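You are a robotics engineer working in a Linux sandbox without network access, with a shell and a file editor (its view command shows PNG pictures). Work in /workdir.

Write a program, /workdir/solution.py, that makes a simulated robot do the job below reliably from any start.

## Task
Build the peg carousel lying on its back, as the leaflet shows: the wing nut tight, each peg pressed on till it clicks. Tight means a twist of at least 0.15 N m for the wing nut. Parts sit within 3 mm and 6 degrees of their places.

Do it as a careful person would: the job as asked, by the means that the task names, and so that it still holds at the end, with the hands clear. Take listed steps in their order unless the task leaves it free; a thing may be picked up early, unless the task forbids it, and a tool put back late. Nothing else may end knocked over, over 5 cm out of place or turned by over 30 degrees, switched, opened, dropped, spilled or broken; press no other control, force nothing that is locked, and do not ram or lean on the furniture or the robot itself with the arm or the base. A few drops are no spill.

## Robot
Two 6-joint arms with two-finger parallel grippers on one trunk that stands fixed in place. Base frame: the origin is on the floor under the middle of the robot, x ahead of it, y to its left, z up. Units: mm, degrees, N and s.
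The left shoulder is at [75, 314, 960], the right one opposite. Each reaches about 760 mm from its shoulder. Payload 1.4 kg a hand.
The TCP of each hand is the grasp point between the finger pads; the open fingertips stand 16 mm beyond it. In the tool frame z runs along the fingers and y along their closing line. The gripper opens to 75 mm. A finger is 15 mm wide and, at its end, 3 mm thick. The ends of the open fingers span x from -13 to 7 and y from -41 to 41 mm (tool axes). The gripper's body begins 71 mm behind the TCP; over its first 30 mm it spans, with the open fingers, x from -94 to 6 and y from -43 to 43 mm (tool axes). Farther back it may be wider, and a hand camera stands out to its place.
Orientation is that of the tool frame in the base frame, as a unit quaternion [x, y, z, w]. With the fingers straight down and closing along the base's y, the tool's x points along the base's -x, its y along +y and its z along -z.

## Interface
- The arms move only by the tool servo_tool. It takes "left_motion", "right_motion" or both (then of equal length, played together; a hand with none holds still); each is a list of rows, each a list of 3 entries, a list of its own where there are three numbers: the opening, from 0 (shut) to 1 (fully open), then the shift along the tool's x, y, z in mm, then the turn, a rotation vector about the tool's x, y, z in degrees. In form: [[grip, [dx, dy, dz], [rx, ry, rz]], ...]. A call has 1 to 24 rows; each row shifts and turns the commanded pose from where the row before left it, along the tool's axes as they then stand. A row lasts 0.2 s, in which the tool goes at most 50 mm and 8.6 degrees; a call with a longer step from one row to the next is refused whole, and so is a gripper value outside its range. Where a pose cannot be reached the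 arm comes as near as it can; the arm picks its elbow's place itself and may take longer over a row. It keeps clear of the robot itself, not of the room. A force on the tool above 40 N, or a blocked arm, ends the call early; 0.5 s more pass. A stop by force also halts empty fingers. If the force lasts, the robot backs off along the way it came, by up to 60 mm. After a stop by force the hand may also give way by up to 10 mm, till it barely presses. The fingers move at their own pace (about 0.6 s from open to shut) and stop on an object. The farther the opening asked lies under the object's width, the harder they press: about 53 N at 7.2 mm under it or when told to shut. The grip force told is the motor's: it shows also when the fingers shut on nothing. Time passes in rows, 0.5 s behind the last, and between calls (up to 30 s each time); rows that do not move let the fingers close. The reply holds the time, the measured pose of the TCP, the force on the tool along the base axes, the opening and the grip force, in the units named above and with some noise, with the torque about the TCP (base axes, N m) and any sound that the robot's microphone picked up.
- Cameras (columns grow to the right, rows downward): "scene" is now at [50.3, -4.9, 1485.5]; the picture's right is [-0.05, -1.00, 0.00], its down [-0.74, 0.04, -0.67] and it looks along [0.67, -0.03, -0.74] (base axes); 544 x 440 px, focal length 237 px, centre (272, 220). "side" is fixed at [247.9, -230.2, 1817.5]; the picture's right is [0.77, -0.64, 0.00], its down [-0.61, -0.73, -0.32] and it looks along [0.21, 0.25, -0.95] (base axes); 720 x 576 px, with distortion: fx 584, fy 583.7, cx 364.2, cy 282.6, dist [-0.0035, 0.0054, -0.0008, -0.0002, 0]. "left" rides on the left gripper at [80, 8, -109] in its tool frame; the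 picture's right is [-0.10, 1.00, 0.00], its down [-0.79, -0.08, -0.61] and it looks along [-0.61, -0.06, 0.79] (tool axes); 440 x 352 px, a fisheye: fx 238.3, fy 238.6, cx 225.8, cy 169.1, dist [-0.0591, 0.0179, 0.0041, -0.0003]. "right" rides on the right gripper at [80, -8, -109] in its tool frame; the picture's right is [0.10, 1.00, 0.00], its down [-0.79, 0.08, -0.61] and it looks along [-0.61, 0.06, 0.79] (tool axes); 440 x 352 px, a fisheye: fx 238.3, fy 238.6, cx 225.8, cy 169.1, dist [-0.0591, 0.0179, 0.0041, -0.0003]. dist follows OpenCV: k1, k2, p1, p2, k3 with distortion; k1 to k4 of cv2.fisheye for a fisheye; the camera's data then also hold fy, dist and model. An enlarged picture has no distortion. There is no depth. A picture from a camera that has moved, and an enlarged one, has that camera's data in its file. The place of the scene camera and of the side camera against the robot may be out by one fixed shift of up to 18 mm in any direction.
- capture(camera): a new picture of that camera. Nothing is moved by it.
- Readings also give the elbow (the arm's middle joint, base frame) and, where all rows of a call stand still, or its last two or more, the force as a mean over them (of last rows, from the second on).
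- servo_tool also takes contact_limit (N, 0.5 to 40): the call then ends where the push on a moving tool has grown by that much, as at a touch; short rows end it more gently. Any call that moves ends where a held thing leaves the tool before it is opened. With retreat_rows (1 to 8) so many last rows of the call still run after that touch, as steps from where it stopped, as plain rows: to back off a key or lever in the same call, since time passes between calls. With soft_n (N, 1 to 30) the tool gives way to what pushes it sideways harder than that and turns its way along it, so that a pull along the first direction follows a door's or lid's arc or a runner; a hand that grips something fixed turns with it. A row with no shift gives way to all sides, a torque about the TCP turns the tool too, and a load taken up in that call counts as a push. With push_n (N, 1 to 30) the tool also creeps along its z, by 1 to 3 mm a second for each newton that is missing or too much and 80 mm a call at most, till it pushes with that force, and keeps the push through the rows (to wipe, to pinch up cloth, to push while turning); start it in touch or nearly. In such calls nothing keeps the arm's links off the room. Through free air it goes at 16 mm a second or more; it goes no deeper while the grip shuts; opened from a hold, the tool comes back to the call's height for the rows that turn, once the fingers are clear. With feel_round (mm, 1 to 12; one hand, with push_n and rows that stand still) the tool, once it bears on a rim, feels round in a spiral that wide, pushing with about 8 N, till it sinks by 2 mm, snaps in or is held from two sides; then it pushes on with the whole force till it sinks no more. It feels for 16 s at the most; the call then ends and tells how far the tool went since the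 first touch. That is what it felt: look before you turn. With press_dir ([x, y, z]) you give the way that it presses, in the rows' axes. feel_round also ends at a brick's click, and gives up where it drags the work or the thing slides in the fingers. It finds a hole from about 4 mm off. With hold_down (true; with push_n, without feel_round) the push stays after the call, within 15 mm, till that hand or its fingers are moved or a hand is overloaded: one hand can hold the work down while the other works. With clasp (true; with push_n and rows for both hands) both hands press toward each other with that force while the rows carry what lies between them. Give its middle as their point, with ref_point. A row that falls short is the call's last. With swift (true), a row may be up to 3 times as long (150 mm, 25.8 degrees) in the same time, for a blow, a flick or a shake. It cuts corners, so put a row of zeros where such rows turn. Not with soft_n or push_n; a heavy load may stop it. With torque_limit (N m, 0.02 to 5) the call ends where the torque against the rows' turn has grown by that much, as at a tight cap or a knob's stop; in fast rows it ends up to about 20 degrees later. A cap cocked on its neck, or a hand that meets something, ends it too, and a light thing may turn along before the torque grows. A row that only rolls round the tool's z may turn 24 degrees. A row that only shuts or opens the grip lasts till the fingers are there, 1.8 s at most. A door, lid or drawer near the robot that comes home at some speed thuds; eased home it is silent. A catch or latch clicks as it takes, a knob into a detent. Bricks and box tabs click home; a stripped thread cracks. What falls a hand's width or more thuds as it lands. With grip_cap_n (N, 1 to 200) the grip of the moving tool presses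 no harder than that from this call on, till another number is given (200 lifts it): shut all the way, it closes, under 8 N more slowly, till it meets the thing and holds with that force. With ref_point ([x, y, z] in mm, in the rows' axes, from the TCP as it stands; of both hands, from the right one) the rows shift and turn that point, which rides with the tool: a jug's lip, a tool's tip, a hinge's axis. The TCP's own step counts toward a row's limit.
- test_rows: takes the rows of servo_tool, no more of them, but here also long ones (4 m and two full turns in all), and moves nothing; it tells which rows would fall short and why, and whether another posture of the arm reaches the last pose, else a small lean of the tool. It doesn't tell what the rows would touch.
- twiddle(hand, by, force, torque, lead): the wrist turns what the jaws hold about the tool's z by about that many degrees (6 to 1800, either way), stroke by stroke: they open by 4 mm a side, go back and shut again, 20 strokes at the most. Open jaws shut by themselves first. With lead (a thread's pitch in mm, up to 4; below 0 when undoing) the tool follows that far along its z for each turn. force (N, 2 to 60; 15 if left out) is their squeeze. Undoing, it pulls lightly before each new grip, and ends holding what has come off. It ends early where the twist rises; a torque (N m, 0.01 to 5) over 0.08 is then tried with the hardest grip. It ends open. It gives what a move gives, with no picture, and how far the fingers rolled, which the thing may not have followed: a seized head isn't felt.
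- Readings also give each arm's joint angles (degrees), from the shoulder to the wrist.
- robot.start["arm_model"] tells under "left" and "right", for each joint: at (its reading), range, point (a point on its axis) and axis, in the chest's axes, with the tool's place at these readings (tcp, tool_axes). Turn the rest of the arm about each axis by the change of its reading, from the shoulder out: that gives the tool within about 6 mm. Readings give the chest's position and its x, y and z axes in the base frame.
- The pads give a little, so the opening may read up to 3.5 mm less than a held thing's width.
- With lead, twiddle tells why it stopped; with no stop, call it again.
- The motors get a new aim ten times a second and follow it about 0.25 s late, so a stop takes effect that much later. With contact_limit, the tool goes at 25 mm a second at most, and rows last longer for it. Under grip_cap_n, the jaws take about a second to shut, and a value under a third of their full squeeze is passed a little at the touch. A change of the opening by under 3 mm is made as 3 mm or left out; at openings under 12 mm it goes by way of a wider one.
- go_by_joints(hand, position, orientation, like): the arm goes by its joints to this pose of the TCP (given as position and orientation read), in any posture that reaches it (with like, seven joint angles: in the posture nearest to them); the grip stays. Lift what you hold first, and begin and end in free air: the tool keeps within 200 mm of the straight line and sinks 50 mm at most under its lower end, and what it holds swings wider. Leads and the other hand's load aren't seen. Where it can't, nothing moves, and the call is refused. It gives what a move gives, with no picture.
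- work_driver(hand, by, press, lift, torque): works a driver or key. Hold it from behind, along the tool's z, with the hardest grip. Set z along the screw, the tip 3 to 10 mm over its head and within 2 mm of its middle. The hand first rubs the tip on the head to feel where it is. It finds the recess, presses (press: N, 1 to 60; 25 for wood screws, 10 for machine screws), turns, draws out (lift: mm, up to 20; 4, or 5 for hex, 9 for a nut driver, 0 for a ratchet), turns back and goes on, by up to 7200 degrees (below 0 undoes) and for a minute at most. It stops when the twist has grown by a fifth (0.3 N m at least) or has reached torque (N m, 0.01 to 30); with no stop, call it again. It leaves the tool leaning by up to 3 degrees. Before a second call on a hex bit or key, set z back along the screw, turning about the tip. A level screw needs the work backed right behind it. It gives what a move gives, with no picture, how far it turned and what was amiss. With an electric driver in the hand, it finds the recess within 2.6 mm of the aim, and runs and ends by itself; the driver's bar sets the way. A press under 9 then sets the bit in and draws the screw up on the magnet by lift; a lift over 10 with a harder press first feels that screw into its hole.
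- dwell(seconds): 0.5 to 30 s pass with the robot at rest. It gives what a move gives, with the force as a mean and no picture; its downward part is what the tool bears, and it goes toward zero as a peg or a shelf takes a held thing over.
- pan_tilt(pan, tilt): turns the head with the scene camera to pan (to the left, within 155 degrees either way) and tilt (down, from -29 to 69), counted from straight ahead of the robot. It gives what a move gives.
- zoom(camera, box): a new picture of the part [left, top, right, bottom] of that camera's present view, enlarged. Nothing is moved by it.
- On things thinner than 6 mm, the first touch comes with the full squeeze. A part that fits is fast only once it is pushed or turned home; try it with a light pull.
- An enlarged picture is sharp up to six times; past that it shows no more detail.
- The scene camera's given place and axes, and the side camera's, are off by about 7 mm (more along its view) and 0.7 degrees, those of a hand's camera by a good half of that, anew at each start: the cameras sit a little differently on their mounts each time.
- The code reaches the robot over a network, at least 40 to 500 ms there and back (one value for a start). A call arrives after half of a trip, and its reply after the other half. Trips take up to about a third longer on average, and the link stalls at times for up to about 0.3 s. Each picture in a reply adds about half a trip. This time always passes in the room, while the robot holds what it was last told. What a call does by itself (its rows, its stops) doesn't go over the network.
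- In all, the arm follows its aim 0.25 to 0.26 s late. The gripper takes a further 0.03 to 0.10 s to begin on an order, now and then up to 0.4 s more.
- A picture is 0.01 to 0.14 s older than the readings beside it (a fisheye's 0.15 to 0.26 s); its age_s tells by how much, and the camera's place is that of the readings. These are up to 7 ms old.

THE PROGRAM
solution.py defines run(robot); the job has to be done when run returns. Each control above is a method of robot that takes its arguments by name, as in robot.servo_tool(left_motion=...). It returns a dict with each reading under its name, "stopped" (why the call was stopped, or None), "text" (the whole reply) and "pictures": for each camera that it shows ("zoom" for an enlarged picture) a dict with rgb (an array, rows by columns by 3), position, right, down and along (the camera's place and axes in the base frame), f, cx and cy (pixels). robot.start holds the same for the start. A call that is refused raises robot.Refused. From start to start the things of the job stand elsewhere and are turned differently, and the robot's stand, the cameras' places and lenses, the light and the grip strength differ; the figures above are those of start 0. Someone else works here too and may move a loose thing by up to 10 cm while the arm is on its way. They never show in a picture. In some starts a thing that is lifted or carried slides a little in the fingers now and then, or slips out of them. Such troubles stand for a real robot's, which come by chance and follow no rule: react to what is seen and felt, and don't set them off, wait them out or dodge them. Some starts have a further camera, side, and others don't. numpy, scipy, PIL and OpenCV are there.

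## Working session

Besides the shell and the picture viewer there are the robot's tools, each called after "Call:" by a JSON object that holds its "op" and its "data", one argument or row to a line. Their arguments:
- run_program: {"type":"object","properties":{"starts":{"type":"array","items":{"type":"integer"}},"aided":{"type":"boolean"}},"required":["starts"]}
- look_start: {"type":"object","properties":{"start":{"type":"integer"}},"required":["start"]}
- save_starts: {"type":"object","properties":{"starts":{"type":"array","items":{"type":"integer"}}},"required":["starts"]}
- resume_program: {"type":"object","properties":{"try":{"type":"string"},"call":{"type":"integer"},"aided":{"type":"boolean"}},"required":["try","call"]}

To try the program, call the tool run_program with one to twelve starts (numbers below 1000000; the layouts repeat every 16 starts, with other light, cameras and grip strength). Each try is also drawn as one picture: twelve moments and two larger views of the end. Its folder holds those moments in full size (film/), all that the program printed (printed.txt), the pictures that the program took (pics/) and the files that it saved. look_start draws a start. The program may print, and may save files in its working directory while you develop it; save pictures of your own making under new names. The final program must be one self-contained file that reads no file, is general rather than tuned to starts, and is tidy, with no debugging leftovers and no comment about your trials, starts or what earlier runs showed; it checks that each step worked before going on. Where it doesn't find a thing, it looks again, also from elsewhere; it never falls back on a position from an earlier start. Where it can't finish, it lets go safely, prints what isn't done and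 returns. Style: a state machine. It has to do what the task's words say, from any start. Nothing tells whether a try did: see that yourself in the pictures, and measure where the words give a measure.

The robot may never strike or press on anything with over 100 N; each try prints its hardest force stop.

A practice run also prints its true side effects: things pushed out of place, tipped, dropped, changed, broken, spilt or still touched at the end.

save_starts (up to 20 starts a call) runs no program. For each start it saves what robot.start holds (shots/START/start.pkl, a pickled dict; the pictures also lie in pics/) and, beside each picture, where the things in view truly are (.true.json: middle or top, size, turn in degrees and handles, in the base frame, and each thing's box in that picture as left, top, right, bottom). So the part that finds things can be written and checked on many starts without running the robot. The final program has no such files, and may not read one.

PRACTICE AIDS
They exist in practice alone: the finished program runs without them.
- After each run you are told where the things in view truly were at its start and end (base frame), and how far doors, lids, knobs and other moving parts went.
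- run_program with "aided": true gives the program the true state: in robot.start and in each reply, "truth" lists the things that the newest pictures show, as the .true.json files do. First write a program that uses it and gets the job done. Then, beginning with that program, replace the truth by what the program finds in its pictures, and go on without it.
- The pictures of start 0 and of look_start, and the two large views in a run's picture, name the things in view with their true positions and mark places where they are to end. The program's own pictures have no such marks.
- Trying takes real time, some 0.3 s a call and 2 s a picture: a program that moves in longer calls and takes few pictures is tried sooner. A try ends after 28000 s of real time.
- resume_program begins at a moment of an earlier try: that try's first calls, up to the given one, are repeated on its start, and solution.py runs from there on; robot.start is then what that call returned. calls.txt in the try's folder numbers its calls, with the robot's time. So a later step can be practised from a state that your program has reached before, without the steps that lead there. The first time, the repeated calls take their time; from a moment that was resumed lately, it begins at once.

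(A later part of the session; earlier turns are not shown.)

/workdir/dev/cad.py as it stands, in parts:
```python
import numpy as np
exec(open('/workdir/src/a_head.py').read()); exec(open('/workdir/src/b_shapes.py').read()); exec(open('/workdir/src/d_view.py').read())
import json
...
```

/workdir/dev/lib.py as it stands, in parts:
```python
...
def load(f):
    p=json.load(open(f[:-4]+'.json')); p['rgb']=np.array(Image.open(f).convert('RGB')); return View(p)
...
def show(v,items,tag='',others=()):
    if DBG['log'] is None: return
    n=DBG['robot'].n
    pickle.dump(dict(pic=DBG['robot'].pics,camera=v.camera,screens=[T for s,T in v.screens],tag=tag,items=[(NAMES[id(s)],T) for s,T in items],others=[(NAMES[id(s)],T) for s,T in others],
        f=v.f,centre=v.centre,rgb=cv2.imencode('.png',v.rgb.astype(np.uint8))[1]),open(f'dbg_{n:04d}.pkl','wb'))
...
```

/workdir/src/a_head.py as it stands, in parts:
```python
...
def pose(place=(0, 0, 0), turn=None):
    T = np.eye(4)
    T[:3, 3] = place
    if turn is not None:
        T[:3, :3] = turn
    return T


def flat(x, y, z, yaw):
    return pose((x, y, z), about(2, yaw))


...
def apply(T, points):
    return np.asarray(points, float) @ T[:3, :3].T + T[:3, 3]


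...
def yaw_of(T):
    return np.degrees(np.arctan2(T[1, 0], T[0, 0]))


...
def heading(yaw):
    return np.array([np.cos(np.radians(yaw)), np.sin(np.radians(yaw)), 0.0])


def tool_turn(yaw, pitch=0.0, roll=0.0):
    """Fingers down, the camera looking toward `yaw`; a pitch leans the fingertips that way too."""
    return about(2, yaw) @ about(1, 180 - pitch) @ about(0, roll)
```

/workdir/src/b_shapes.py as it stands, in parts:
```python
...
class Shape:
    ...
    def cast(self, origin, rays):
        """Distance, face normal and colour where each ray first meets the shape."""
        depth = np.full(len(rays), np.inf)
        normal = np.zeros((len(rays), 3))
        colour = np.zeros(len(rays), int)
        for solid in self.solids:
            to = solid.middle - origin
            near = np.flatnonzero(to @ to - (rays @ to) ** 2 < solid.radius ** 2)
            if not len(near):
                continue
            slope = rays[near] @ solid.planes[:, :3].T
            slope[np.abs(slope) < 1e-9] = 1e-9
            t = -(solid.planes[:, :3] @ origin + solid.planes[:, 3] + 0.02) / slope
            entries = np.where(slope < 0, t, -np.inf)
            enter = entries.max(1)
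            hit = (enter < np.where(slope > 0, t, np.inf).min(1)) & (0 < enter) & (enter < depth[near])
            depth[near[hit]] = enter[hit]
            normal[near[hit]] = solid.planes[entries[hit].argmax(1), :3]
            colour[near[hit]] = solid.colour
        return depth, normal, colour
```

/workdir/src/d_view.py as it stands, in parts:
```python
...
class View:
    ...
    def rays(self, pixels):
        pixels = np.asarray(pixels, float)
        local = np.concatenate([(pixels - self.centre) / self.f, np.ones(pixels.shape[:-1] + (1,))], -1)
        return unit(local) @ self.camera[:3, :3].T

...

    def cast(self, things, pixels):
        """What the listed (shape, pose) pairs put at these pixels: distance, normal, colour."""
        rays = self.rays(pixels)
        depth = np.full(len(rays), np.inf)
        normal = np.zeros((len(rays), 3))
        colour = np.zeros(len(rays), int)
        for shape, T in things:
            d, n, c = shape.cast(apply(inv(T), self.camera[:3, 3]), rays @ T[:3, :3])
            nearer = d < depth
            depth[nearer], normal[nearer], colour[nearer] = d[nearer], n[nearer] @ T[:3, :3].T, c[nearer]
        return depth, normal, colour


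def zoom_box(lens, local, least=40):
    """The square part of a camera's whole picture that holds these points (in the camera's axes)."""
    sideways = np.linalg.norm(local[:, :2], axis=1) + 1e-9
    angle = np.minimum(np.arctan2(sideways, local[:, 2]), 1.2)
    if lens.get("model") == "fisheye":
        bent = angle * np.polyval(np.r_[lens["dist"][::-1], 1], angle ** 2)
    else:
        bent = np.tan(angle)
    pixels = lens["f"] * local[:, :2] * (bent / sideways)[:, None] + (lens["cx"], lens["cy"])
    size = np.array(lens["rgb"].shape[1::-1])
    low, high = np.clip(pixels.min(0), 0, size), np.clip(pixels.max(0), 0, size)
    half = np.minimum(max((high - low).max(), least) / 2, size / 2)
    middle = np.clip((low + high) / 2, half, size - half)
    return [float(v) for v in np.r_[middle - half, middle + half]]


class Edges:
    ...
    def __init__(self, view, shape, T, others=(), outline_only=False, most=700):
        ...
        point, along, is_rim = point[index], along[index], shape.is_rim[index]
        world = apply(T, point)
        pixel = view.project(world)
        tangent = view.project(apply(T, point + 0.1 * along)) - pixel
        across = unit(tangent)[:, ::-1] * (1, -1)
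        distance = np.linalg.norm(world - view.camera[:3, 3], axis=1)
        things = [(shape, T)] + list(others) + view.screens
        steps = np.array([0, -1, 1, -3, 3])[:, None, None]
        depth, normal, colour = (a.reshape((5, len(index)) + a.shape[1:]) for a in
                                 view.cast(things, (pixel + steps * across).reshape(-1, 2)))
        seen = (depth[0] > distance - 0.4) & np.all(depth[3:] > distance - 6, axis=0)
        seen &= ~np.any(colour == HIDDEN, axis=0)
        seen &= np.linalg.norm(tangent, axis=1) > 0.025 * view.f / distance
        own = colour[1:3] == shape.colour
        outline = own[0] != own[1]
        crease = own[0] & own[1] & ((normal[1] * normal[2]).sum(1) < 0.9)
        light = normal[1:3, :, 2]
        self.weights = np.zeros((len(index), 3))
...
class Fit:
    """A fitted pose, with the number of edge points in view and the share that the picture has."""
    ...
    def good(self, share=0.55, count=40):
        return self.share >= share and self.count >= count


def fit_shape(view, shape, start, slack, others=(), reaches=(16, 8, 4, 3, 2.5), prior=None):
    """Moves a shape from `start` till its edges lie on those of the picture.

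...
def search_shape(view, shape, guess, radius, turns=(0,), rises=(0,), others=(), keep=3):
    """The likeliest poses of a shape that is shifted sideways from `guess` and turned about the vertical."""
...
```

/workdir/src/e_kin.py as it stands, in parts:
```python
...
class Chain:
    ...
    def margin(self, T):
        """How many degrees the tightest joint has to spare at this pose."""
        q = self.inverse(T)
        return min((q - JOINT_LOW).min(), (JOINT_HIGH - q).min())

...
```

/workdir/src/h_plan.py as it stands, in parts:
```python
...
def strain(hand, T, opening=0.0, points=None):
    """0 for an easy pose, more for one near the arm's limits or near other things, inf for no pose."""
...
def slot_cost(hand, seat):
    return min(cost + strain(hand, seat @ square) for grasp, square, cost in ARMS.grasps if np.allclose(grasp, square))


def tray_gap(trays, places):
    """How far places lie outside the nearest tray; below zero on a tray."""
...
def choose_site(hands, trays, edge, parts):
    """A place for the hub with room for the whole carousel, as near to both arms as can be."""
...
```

View /workdir/start0/pics/000_scene.png

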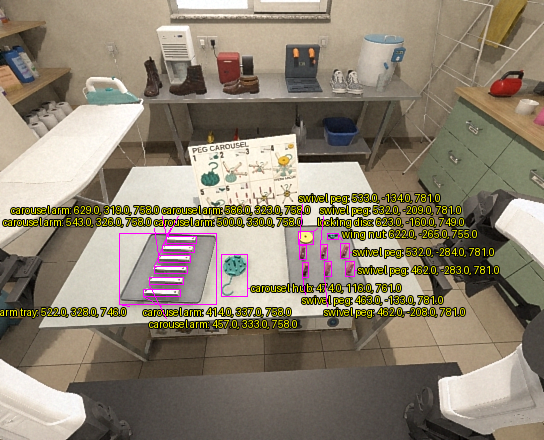

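View /workdir/start0/pics/000_side.png

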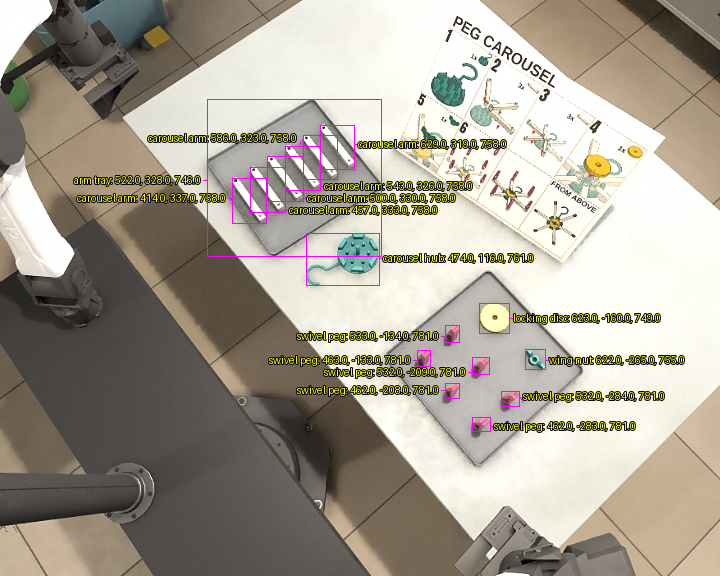

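```bash
cd /workdir && cat dev/t_survey.py dev/exp.py tools/top.py tools/tab.py tools/mont.py; ls runs; ls runs/014_start7 runs/014_start7/*/ | head -60; python -c "
import json;d=json.load(open('shots/0/pics/000_scene.true.json'));print(json.dumps(d)[:2500])"; ls v
```

```text
import sys; sys.path.insert(0,'/workdir/dev')
from lib import *
import glob
ims=[]
for d in sys.argv[1:]:
    V=[load(f) for f in sorted(glob.glob(d+'/pics/*zoom.png'))[:4]]
    t=time.time(); tr=find_trays(V[0]); print([(T[:2,3],yaw_of(T).round()) for T in tr],find_table_edge(V[0]),time.time()-t)
    items=[]
    for sh in (HUB,DISC,NUT,PEG,ARM):
        got=[]; t=time.time()
        for v in (V[2],V[1],V[3]):
            got+=spot(v,sh,lambda p:TABLE_Z if sh is HUB else TRAY_Z,items,[apply(f.T,sh.middle) for f in got])
        print(sh.colour,[(apply(f.T,sh.middle)[:2].round().tolist(),int(yaw_of(f.T))) for f in got],round(time.time()-t,1))
        if sh is HUB: print('hook',yaw_of(face_hook(V[2],got[0].T))-60)
        items+=[(sh,f.T) for f in got]
    ims+=[draw(v,items,1) for v in V[1:]]
save(ims,'v/a.png',3)
from lib import *
IMS=[]
def show(v,items,txt=''):
    im=draw(v,items,1); cv2.putText(im,txt,(4,14),0,0.5,(255,0,0),1); IMS.append(im); save(IMS[-12:],'fits.png',4)
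def upright(T,z): return flat(T[0,3],T[1,3],z,yaw_of(T))
def around(shape,T,m): return apply(T,shape.middle+(shape.box-shape.middle)+np.sign(shape.box-shape.middle)*(m,m,0))
def sight(h,shape,guess,radius,z,others=(),turns=(0,)):
    v=h.look(around(shape,guess,radius+8))
    c=search_shape(v,shape,guess,radius,turns,(-8,0,8) if radius>15 else (0,),others,keep=2) if radius>4 else [guess]
    f=max((fit_shape(v,shape,T0,(10,10,10,4,4,8),others) for T0 in c),key=lambda f:f.share)
    show(v,[(shape,f.T)],f'{f.share:.2f}')
    T=h.level_by(f,z); print(' sight',round(f.share,2),f.count,'raw',(f.T[:3,3]-guess[:3,3]),'now',(T[:3,3]-guess[:3,3]),rotvec(T@inv(guess)),'zero',h.zero)
    return upright(T,z)
def over(h,goal,z=880):
    a=h.chain.within_reach(shifted(h.tool,UP*max(0,z-h.tool[2,3]))); b=h.chain.within_reach(shifted(goal,UP*max(0,z-goal[2,3])))
    return h.line(a)+[h.command_for(b),h.command_for(goal)]
def arm_truth(t):
    return flat(*t['centre'][:2],TRAY_Z,t['yaw'])@pose((-48.75,0,0))
def say(h,tag):
    r=h.reply; print(' ',tag,'F',h.force,'w',h.width,'off',h.joints-h.chain.inverse(h.aim),r['stopped'] or '',[l for l in r['text'].split('\n') if 'sound' in l.lower() or 'hear' in l.lower() or 'click' in l.lower()])
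import pickle,json,glob,numpy as np,cv2
outs=[]
for s in range(16):
    st=pickle.load(open(f'shots/{s}/start.pkl','rb'))
    p=st['pictures']['side']
    xs=np.arange(900,100,-2.5); ys=np.arange(650,-700,-2.5)
    X,Y=np.meshgrid(xs,ys,indexing='ij')
    P=np.stack([X,Y,np.full_like(X,740)],-1)-p['position']
    z=P@p['along']
    u=p['f']*(P@p['right'])/z+p['cx']; v=p['f']*(P@p['down'])/z+p['cy']
    im=cv2.remap(p['rgb'],u.astype('f4'),v.astype('f4'),cv2.INTER_LINEAR)
    im=np.ascontiguousarray(im)
    for x in range(200,900,100):
        r=int((900-x)/2.5); cv2.line(im,(0,r),(12,r),(255,0,0),1); cv2.putText(im,str(x),(14,r+4),0,0.35,(255,0,0))
    for y in (300,-300):
        cv2.circle(im,(int((650-y)/2.5),int((900-60)/2.5)),int(535/2.5),(0,0,255),1)
    cv2.putText(im,str(s),(500,20),0,0.7,(255,0,0),2)
    outs.append(im)
M=np.vstack([np.hstack(outs[i:i+4]) for i in range(0,16,4)])
cv2.imwrite('v/top.png',M[...,::-1])
import pickle,json,glob,numpy as np
for s in range(16):
    st=pickle.load(open(f'shots/{s}/start.pkl','rb'))
    th={}
    for f in glob.glob(f'shots/{s}/pics/*.true.json'):
        for t in json.load(open(f))['things']:
            th[(t['name'],tuple(t['centre']))]=t
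    print('==',s,list(st['pictures']),'head',st['head pan, tilt'],'L',st['left_position'],st['left_orientation'],'R',st['right_position'],st['right_orientation'])
    p=st['pictures']['scene']; print('  scene',p['position'],p['f'],p['rgb'].shape, 'chest',st['chest position'],[ (round(st['pictures'][h]['f']),st['pictures'][h]['rgb'].shape,st['pictures'][h].get('model')) for h in ('left','right')])
    if 'side' in st['pictures']: p=st['pictures']['side']; print('  side',p['position'],p['f'],p['along'])
    for n in ['carousel hub','carousel arm','locking disc','wing nut','swivel peg','arm tray']:
        print('  ',n,[(tuple(int(v) for v in t['centre']),int(t['yaw'])) for k,t in sorted(th.items()) if k[0]==n], set(tuple(t['size']) for k,t in th.items() if k[0]==n))
    print('  ',set(k[0] for k in th))
import sys
from PIL import Image, ImageDraw
def mont(files,out,cols=2,scale=1.0,label=True):
    ims=[Image.open(f).convert('RGB') for f in files]
    if scale!=1: ims=[i.resize((int(i.width*scale),int(i.height*scale)),Image.LANCZOS) for i in ims]
    w=max(i.width for i in ims);h=max(i.height for i in ims)
    rows=(len(ims)+cols-1)//cols
    M=Image.new('RGB',(w*cols,h*rows))
    d=ImageDraw.Draw(M)
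    for k,i in enumerate(ims):
        M.paste(i,((k%cols)*w,(k//cols)*h))
        if label: d.text(((k%cols)*w+3,(k//cols)*h+3),'/'.join(files[k].split('/')[-3:]),fill=(255,0,0))
    M.save(out)
if __name__=='__main__':
    mont(sys.argv[4:],sys.argv[1],int(sys.argv[2]),float(sys.argv[3]))
002_start0
003_start0
004_start0
005_start0
006_start0
007_start0
008_start0
009_start13
010_start13
011_start13
012_start13
013_start1
014_start12
014_start7
runs/014_start7:
calls.txt
film
film.png
out.pkl
pics
printed.txt
solution.py

runs/014_start7/film/:
00_0s.png
01_0s.png
02_7s.png
03_7s.png
04_7s.png
05_13s.png
06_13s.png
07_15s.png
08_15s.png
09_15s.png
10_16s.png
11_16s.png

runs/014_start7/pics/:
000_left.json
000_left.png
000_right.json
000_right.png
000_scene.json
000_scene.png
000_side.json
000_side.png
008_scene.json
008_scene.png
009_zoom.json
009_zoom.png
010_zoom.json
010_zoom.png
011_zoom.json
011_zoom.png
012_zoom.json
012_zoom.png
{"time_s": 0.0, "things": [{"name": "carousel hub", "centre": [474.0, 116.0, 761.0], "size": [82.0, 156.0, 45.0], "yaw": 79.0, "tilt": 0, "foot_top_z": [739.0, 784.0], "box": [221, 254, 247, 296]}, {"name": "carousel arm", "centre": [414.0, 337.0, 758.0], "size": [112.0, 14.0, 28.0], "yaw": -95.0, "tilt": 0, "foot_top_z": [744.0, 772.0], "box": [143, 289, 180, 296]}, {"name": "carousel arm", "centre": [457.0, 333.0, 758.0], "size": [112.0, 14.0, 28.0], "yaw": -95.0, "tilt": 0, "foot_top_z": [744.0, 772.0], "box": [149, 277, 183, 284]}, {"name": "carousel arm", "centre": [500.0, 330.0, 758.0], "size": [112.0, 14.0, 28.0], "yaw": -95.0, "tilt": 0, "foot_top_z": [744.0, 772.0], "box": [154, 266, 187, 273]}, {"name": "carousel arm", "centre": [543.0, 326.0, 758.0], "size": [112.0, 14.0, 28.0], "yaw": -95.0, "tilt": 0, "foot_top_z": [744.0,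 772.0], "box": [158, 255, 190, 262]}, {"name": "carousel arm", "centre": [586.0, 323.0, 758.0], "size": [112.0, 14.0, 28.0], "yaw": -95.0, "tilt": 0, "foot_top_z": [744.0, 772.0], "box": [162, 245, 194, 252]}, {"name": "carousel arm", "centre": [629.0, 319.0, 758.0], "size": [112.0, 14.0, 28.0], "yaw": -95.0, "tilt": 0, "foot_top_z": [744.0, 772.0], "box": [166, 236, 196, 243]}, {"name": "locking disc", "centre": [623.0, -160.0, 749.0], "size": [56.0, 53.0, 10.0], "yaw": -91.0, "tilt": 0, "foot_top_z": [744.0, 754.0], "box": [298, 231, 313, 244]}, {"name": "swivel peg", "centre": [463.0, -133.0, 781.0], "size": [18.0, 15.0, 74.0], "yaw": -91.0, "tilt": 0, "foot_top_z": [744.0, 817.0], "box": [302, 262, 308, 277]}, {"name": "swivel peg", "centre": [462.0, -208.0, 781.0], "size": [18.0, 15.0, 74.0], "yaw": -91.0, "tilt": 0, "foot_top_z": [744.0, 817.0], "box": [324, 261, 331, 276]}, {"name": "swivel peg", "centre": [462.0, -283.0, 781.0], "size": [18.0, 15.0, 74.0], "yaw": -91.0, "tilt": 0, "foot_top_z": [744.0, 817.0], "box": [345, 261, 354, 276]}, {"name": "swivel peg", "centre": [533.0, -134.0, 781.0], "size": [18.0, 15.0, 74.0], "yaw": -91.0, "tilt": 0, "foot_top_z": [744.0, 817.0], "box": [299, 245, 306, 259]}, {"name": "swivel peg", "centre": [532.0, -209.0, 781.0], "size": [18.0, 15.0, 74.0], "yaw": -91.0, "tilt": 0, "foot_top_z": [744.0, 817.0], "box": [320, 244, 327, 259]}, {"name": "swivel peg", "centre": [532.0, -284.0, 781.0], "size": [18.0, 15.0, 74.0], "yaw": -91.0, "tilt": 0, "foot_top_z": [744.0, 817.0], "box": [340, 243, 349, 258]}, {"name": "wing nut", "centre": [622.0, -265.0, 755.0], "size": [42.0, 17.0, 22
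a.png
b.png
c.png
p.png
top.png
```

```bash
cd /workdir && ls runs/002_start0/pics | head -40; ls pics
```

```text
000_left.json
000_left.png
000_right.json
000_right.png
000_scene.json
000_scene.png
000_side.json
000_side.png
001_zoom.json
001_zoom.png
002_zoom.json
002_zoom.png
003_zoom.json
003_zoom.png
004_zoom.json
004_zoom.png
005_zoom.json
005_zoom.png
006_zoom.json
006_zoom.png
007_zoom.json
007_zoom.png
008_zoom.json
008_zoom.png
009_zoom.json
009_zoom.png
010_zoom.json
010_zoom.png
011_zoom.json
011_zoom.png
013_zoom.json
013_zoom.png
014_zoom.json
014_zoom.png
015_zoom.json
015_zoom.png
016_zoom.json
016_zoom.png
017_zoom.json
017_zoom.png
```

View /workdir/v/top.png

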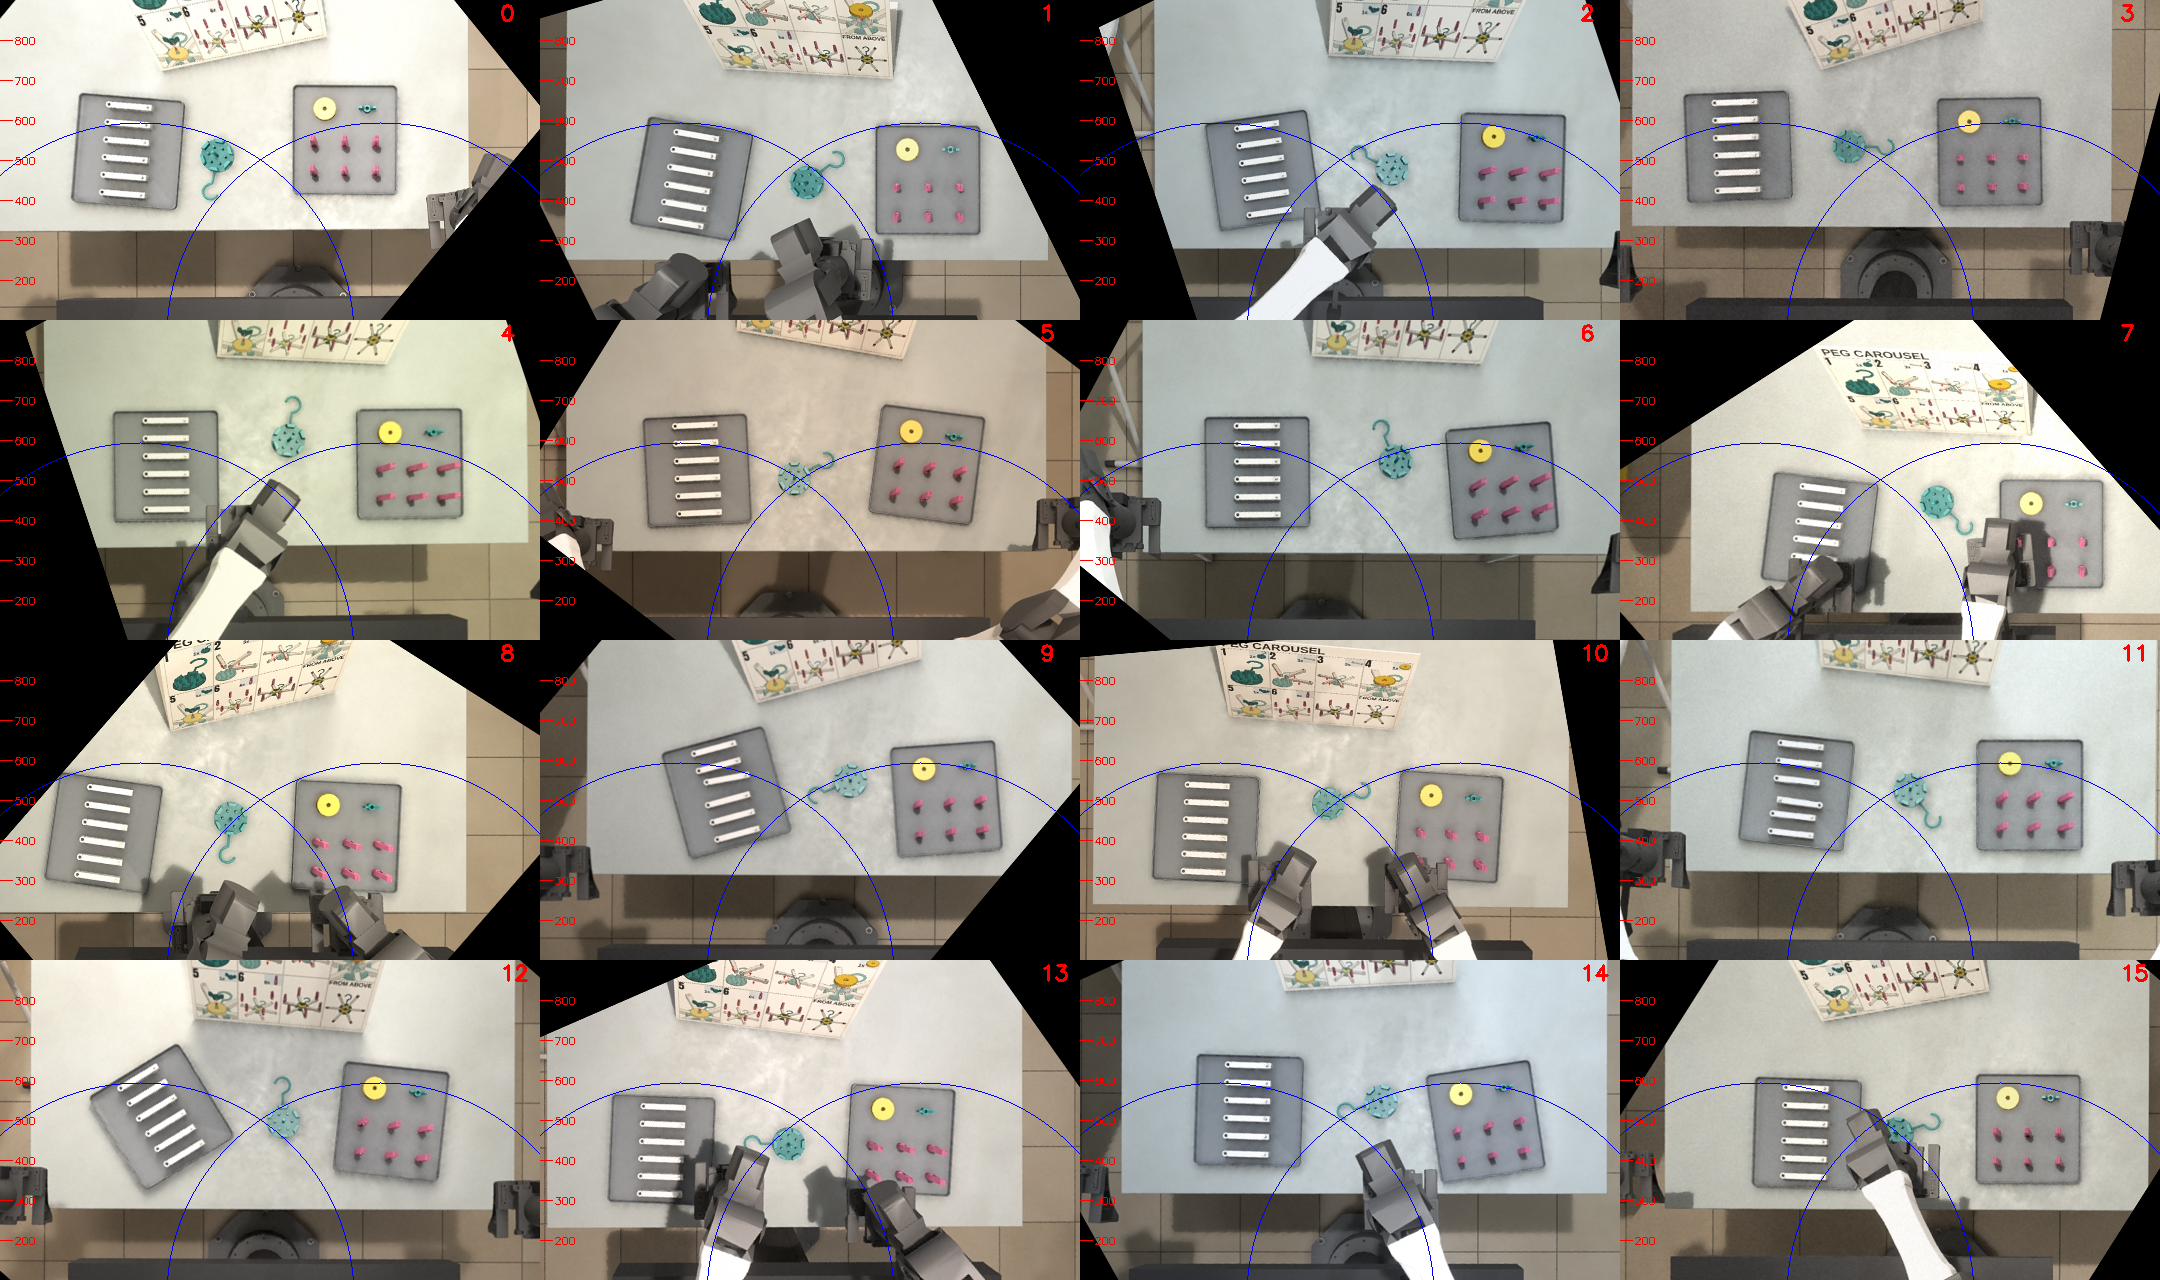

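```bash
cd /workdir && python tools/mont.py v/a.png 4 0.55 runs/002_start0/pics/00[1-9]_zoom.png runs/002_start0/pics/01[01]_zoom.png
```

```text
(no output)
```

View /workdir/v/a.png

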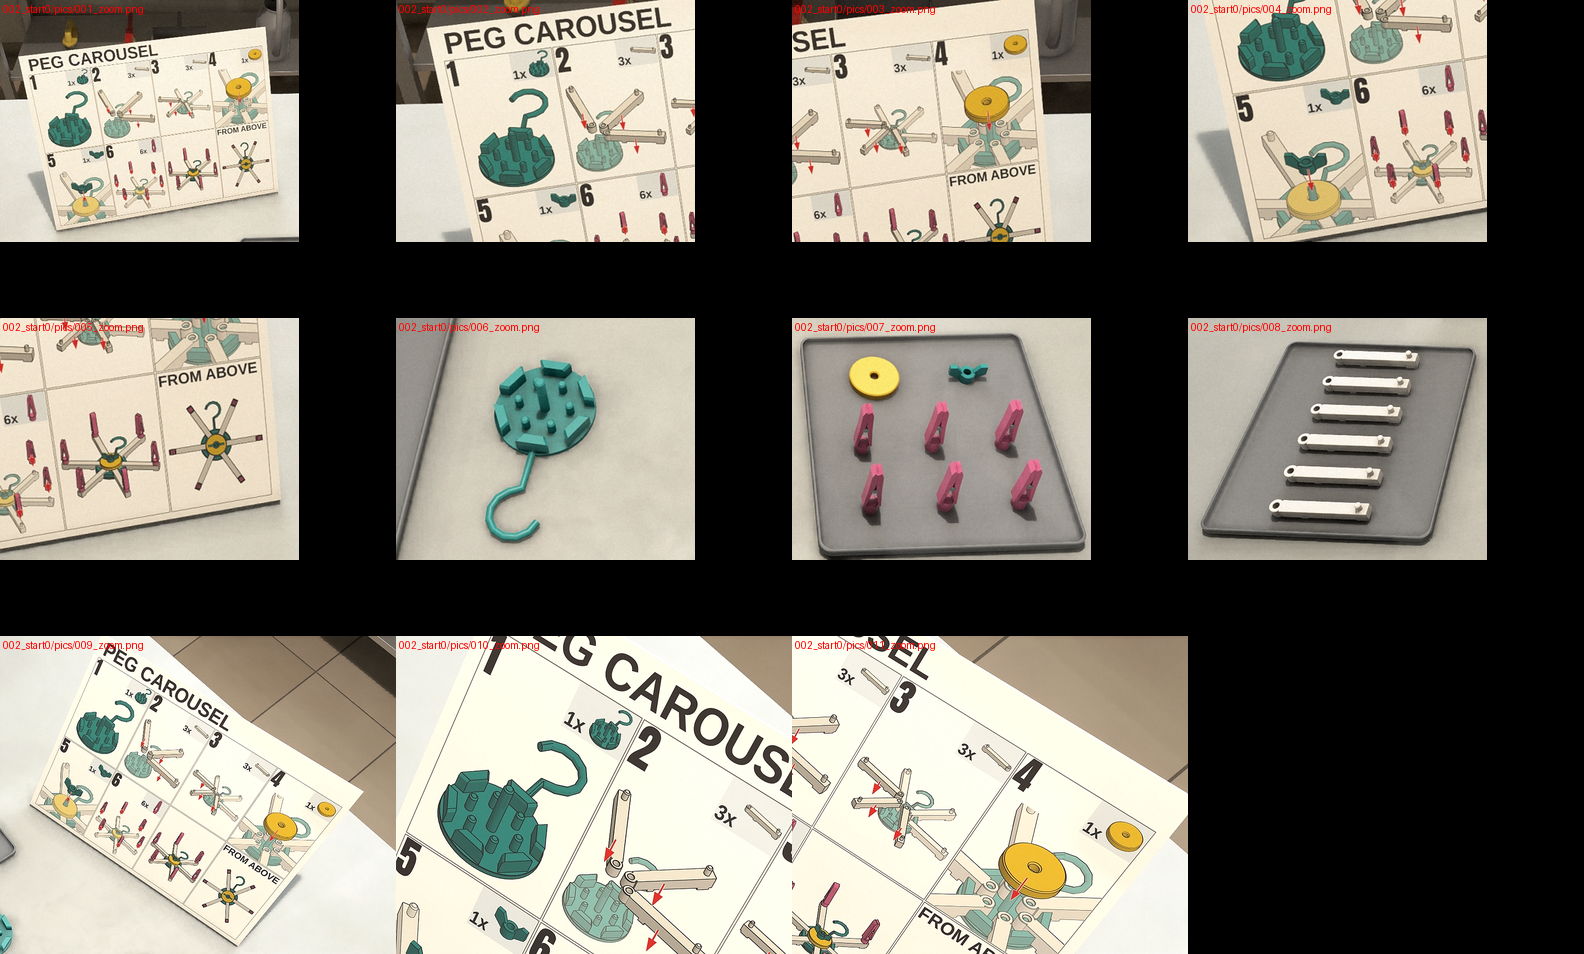

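```bash
cd /workdir && cat > dev/truth.py <<'EOF'
from lib import *
import glob
def things_of(s):
    th={}
    for f in glob.glob(f'/workdir/shots/{s}/pics/*.true.json'):
        for t in json.load(open(f))['things']: th[(t['name'],tuple(t['centre']))]=t
    return list(th.values())
def true_pose(t):
    c=np.array(t['centre']); z=t['foot_top_z'][0]; n=t['name']
    if n=='carousel hub':
        yaw=t['yaw']+60; c=c-37*heading(yaw+30); return HUB,flat(c[0],c[1],TABLE_Z,yaw)
    if n=='carousel arm': return ARM,flat(c[0],c[1],z,t['yaw'])@pose((-48.75,0,0))
    sh={'locking disc':DISC,'wing nut':NUT,'swivel peg':PEG}.get(n)
    return sh,flat(c[0],c[1],z,t['yaw'])
class FakeHand:
    def __init__(s,st,side): s.chain=Chain(st['arm_model'][side]['point'][0]); s.side=side
EDGES=dict(zip(range(16),(325,250,280,335,335,322,320,168,222,313,235,322,278,233,318,277)))
EOF
cat > dev/t_plan.py <<'EOF'
import sys; sys.path.insert(0,'/workdir/dev')
from truth import *
for s in range(16):
    st=pickle.load(open(f'shots/{s}/start.pkl','rb')); L,R=FakeHand(st,'left'),FakeHand(st,'right')
    th=things_of(s); P=[true_pose(t) for t in th]
    trays=[T for sh,T in P if sh is None]
    pegs=[T for sh,T in P if sh is PEG]; disc=[T for sh,T in P if sh is DISC][0]; nut=[T for sh,T in P if sh is NUT][0]
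    if len(trays)<2:
        c=np.mean([T[:3,3] for T in pegs],0); y=yaw_of(pegs[0]); trays.append(flat(*(c+heading(y+90)*45),y))
    site=choose_site([L,R],trays,EDGES[s],[])
    room=tray_gap(trays,site)
    sl=[slot_cost(L,flat(*site,a)@pose((PIN_RADIUS,0,0))) for a in range(-180,180,10)]
    pc=[min(c+strain(R,seat@sq) for g,sq,c in PEGS.grasps if np.allclose(g,sq) for seat in [flat(*site,a)@pose((117,0,ARM_TOP))]) for a in range(-180,180,10)]
    nm=[R.chain.margin(pose(site+UP*52,tool_turn(a))) for a in range(-60,150,30)]
    f=lambda v:''.join('x' if not np.isfinite(c) else str(min(9,int(c))) for c in v)
    print(s,L.chain.base[:2],site[:2],int(room),'slots',f(sl),'pegs',f(pc),'nut',np.round(nm).astype(int))
EOF
python dev/t_plan.py
```

```text
0 [ 60. 300.] [437.  64.] 137 slots xxx2000000000000000000000014xxxxxxxx pegs 0000000000001xxxxxxxxxxxxxxxxxxxx100 nut [ 14 -32 -50 -56 -56 -49 -30]
1 [ 60. 300.] [362.  -4.] 183 slots xx100000000000000000000001xxxxxxxxxx pegs 000000000000000001112222221110000000 nut [19 38 34 32 32 34 38]
2 [ 60. 300.] [392. -84.] 141 slots x4101222222222222222221003xxxxxxxxxx pegs 000000000000000000111111110000000000 nut [31 41 38 37 38 40 37]
3 [ 60. 300.] [447.  12.] 142 slots xxx100001111111111111100002xxxxxxxxx pegs 000000000000013333445555544333200000 nut [ 24  15 -21 -36 -33   2  22]
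4 [ 60. 300.] [447. -44.] 141 slots xx3004322222222222222233014xxxxxxxxx pegs 000000000000001222222332222221000000 nut [30 28 23 20 22 26 32]
5 [ 60. 300.] [434.   0.] 169 slots xx4100001111111111111000003xxxxxxxxx pegs 000000000000002223333333333322100000 nut [25 24 15  6  9 20 27]
6 [ 60. 300.] [432. -84.] 143 slots xx22xx5333332222333336xx12xxxxxxxxxx pegs 000000000000000112222222221100000000 nut [34 35 32 30 32 35 34]
7 [ 60. 300.] [330. -32.] 255 slots x3000000000000000000000003xxxxxxxxxx pegs 000000000000000000000111100000000000 nut [20 44 42 40 40 42 44]
8 [ 60. 300.] [334.  64.] 143 slots xx2000000000000000000000002xxxxxxxxx pegs 000000000000000012222222222222100000 nut [10 33 28 25 24 26 30]
9 [ 60. 300.] [425.   0.] 228 slots xx3000000111111111110000003xxxxxxxxx pegs 000000000000001222233333332222100000 nut [24 26 21 14 15 23 29]
10 [ 60. 300.] [347.  20.] 147 slots xx1000000000000000000000014xxxxxxxxx pegs 000000000000000001122222222110000000 nut [16 37 33 31 31 33 36]
11 [ 60. 300.] [434.   0.] 223 slots xx4100001111111111111000003xxxxxxxxx pegs 000000000000002223333333333322100000 nut [25 24 15  6  9 20 27]
12 [ 60. 300.] [390.   0.] 166 slots xx2000000000000000000000014xxxxxxxxx pegs 000000000000000012222222222211000000 nut [21 33 29 27 27 30 34]
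13 [ 60. 300.] [345.  24.] 142 slots xx1000000000000000000000014xxxxxxxxx pegs 000000000000000001122222222211000000 nut [15 37 33 30 30 32 36]
14 [ 60. 300.] [430.   0.] 239 slots xx4000000111111111111000003xxxxxxxxx pegs 000000000000001222333333333222100000 nut [24 25 18 10 12 22 28]
15 [ 60. 300.] [389. -96.] 140 slots x4003222222222222222223014xxxxxxxxxx pegs 000000000000000000011111100000000000 nut [33 42 40 39 39 42 36]
```

```bash
cd /workdir && python - <<'EOF'
import re
p='src/b_shapes.py'; s=open(p).read()
s=s.replace('''        return depth, normal, colour

''','''        return depth, normal, colour


def cast_all(things, origin, rays):
    """Like Shape.cast, for a list of (shape, pose) pairs."""
    depth = np.full(len(rays), np.inf)
    normal = np.zeros((len(rays), 3))
    colour = np.zeros(len(rays), int)
    for shape, T in things:
        d, n, c = shape.cast(apply(inv(T), origin), rays @ T[:3, :3])
        nearer = d < depth
        depth[nearer], normal[nearer], colour[nearer] = d[nearer], n[nearer] @ T[:3, :3].T, c[nearer]
    return depth, normal, colour


class Loaded(Shape):
    """A shape with other things riding on it, which hide parts of it."""

    def __init__(self, shape, riders):
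        vars(self).update(vars(shape), bare=shape, things=[(shape, pose())] + list(riders))

    def cast(self, origin, rays):
        return cast_all(self.things, origin, rays)

''')
open(p,'w').write(s)
p='src/d_view.py'; s=open(p).read()
a=s.index('\n    def cast(self, things, pixels):'); b=s.index('\n\ndef zoom_box')
s=s[:a]+s[b:]
s=s.replace('''        depth, normal, colour = (a.reshape((5, len(index)) + a.shape[1:]) for a in
                                 view.cast(things, (pixel + steps * across).reshape(-1, 2)))''','''        hits = cast_all(things, view.camera[:3, 3], view.rays((pixel + steps * across).reshape(-1, 2)))
        depth, normal, colour = (a.reshape((5, len(index)) + a.shape[1:]) for a in hits)''')
s=s.rstrip('\n')+'''


def find_shape(view, shape, guess, radius, others=(), turns=(0,)):
    """The best fit of a shape that is thought to stand within a radius of `guess`."""
    starts = [guess]
    if radius > 4:
        starts = search_shape(view, shape, guess, radius, turns, (-8, 0, 8) if radius > 20 else (0,), others)
    best = Fit(guess)
    for start in starts:
        if not best.good(0.8):
            best = max(best, fit_shape(view, shape, start, (10, 10, 10, 4, 4, 8), others), key=Fit.merit)
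    return best


'''
s=s.replace('''        return self.share >= share and self.count >= count
''','''        return self.share >= share and self.count >= count

    def merit(self):
        return self.share * self.count / (self.count + 20)
''')
open(p,'w').write(s)
p='dev/lib.py'; s=open(p).read()
s=s.replace("items=[(NAMES[id(s)],T) for s,T in items],others=[(NAMES[id(s)],T) for s,T in others],","items=[(NAMES[id(getattr(s,'bare',s))],T) for s,T in items],others=[(NAMES[id(s)],T) for s,T in unload(others)+[x for i in items for x in unload([i])[1:]]],")
s=s.replace("def show(v,","def unload(L): return [(s2,T@T2) for s,T in L for s2,T2 in getattr(s,'things',[(s,np.eye(4))])]\ndef show(v,")
open(p,'w').write(s)
EOF
tail -25 src/d_view.py; cat runs/014_start7/calls.txt; cat runs/013_start1/printed.txt | tail -30
```

```text
        response = (view.sample(pixels, slope) * across).sum(2) * sign
        score = np.where(edges.signed, response, 0.7 * np.abs(response)).sum(1) / (len(sign) + 10)
        for _ in range(keep):
            best = score.argmax()
            found.append((score[best], shifted(T, grid[best])))
            score[np.linalg.norm(grid - grid[best], axis=1) < 8] = -1
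    chosen = []
    for score, T in sorted(found, key=lambda item: -item[0]):
        if len(chosen) < keep and all(shape.distance(T, other) > 6 for other in chosen):
            chosen.append(T)
    return chosen


def find_shape(view, shape, guess, radius, others=(), turns=(0,)):
    """The best fit of a shape that is thought to stand within a radius of `guess`."""
    starts = [guess]
    if radius > 4:
        starts = search_shape(view, shape, guess, radius, turns, (-8, 0, 8) if radius > 20 else (0,), others)
    best = Fit(guess)
    for start in starts:
        if not best.good(0.8):
            best = max(best, fit_shape(view, shape, start, (10, 10, 10, 4, 4, 8), others), key=Fit.merit)
    return best


1 1.8 s go_by_joints
2 7.0 s servo_tool
3 8.2 s go_by_joints
4 13.4 s servo_tool
5 14.8 s pan_tilt
6 14.9 s capture
7 15.1 s zoom
8 15.4 s zoom
9 15.6 s zoom
10 15.8 s zoom
  land [-13.43 -12.26  10.89] 0.5249428838563172
  hover 0.61 189 0.78 held [34.81  0.09 12.25] [ 0.05 -0.7  -0.12] rel [-12.02 -10.85  15.47] [ 0.26 -0.51 -0.08] hub moved [-0.03 -0.04]
  land [-13.49 -12.09  10.92] 0.5264547814510504
  arc F [-0.6 -0.2  8.1] w 13.0 off [-0.24 -2.51 -0.16  0.32  0.45  0.1 ]  []
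  arc 0.64 188 0.79 held [34.8   0.1  12.45] [ 0.03 -0.49 -0.01] rel [-11.88 -10.73  15.14] [ 0.35 -0.48 -0.14] hub moved [-0.13  0.42]
  push F [-3.5  3.7  2. ] w 13.0 off [-0.    0.42 -1.14  0.59 -0.01 -0.09]  []
  push 0.7 189 0.79 held [34.96  0.22 12.14] [ 0.06 -0.35  0.05] rel [-12.19 -10.62  15.95] [-0.41  0.78 -0.2 ] hub moved [-1.34 -1.29]
  open F [0.  0.1 0.2] w 29.9 off [ 0.04  0.13 -0.66  0.29 -0.   -0.06]  []
  after [0. 0. 0.] [0. 0. 0.] 0.0
 sight 0.97 323 raw [-4.4  -5.49 -2.24] now [-0.34 -7.32  0.62] [ 0.5   0.37 -2.04] zero [ 0.01  0.76 -1.43  2.24  1.73  0.44]
  low F [-0.6  0.2  0.3] w 38.0 off [-0.02  0.81 -0.06  1.08 -1.11  0.02]  []
  grasp err [ 1.61 -7.29 -2.17]
  grasp err [ 1.85 -4.53  2.4 ]
  shut F [ 0.5  0.  -0.4] w 13.1 off [-0.03  0.99 -0.28  1.25 -1.03  0.06]  []
  held [35.34  4.81  9.52] [-1.34 -0.46  0.25]
  margin 18.57756591332742
  carried F [0.2 0.4 1.7] w 13.1 off [-0.31 -0.14 -0.26  0.95 -0.04  0.58]  []
  high 0.67 182 0.2 held [34.04  0.41 10.32] [ 0.97 -1.26  1.89] rel [-6.6   3.89 39.36] [ 4.73 -5.78 -3.92] hub moved [ -6.04 -11.83]
Traceback (most recent call last):
  File "solution.py", line 41, in run
    both('high')
    ~~~~^^^^^^^^
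  File "solution.py", line 39, in both
    print(' ',tag,round(fa.share,2),fa.count,round(fh.share,2),'held',held[:3,3],rotvec(held@G),'rel',rel[:3,3],rotvec(rel),'hub moved',(Hn-H)[:2,3]); H=Hn; assert fh.share>0.4
                                                                                                                                                                    ^^^^^^^^^^^^
AssertionError
```

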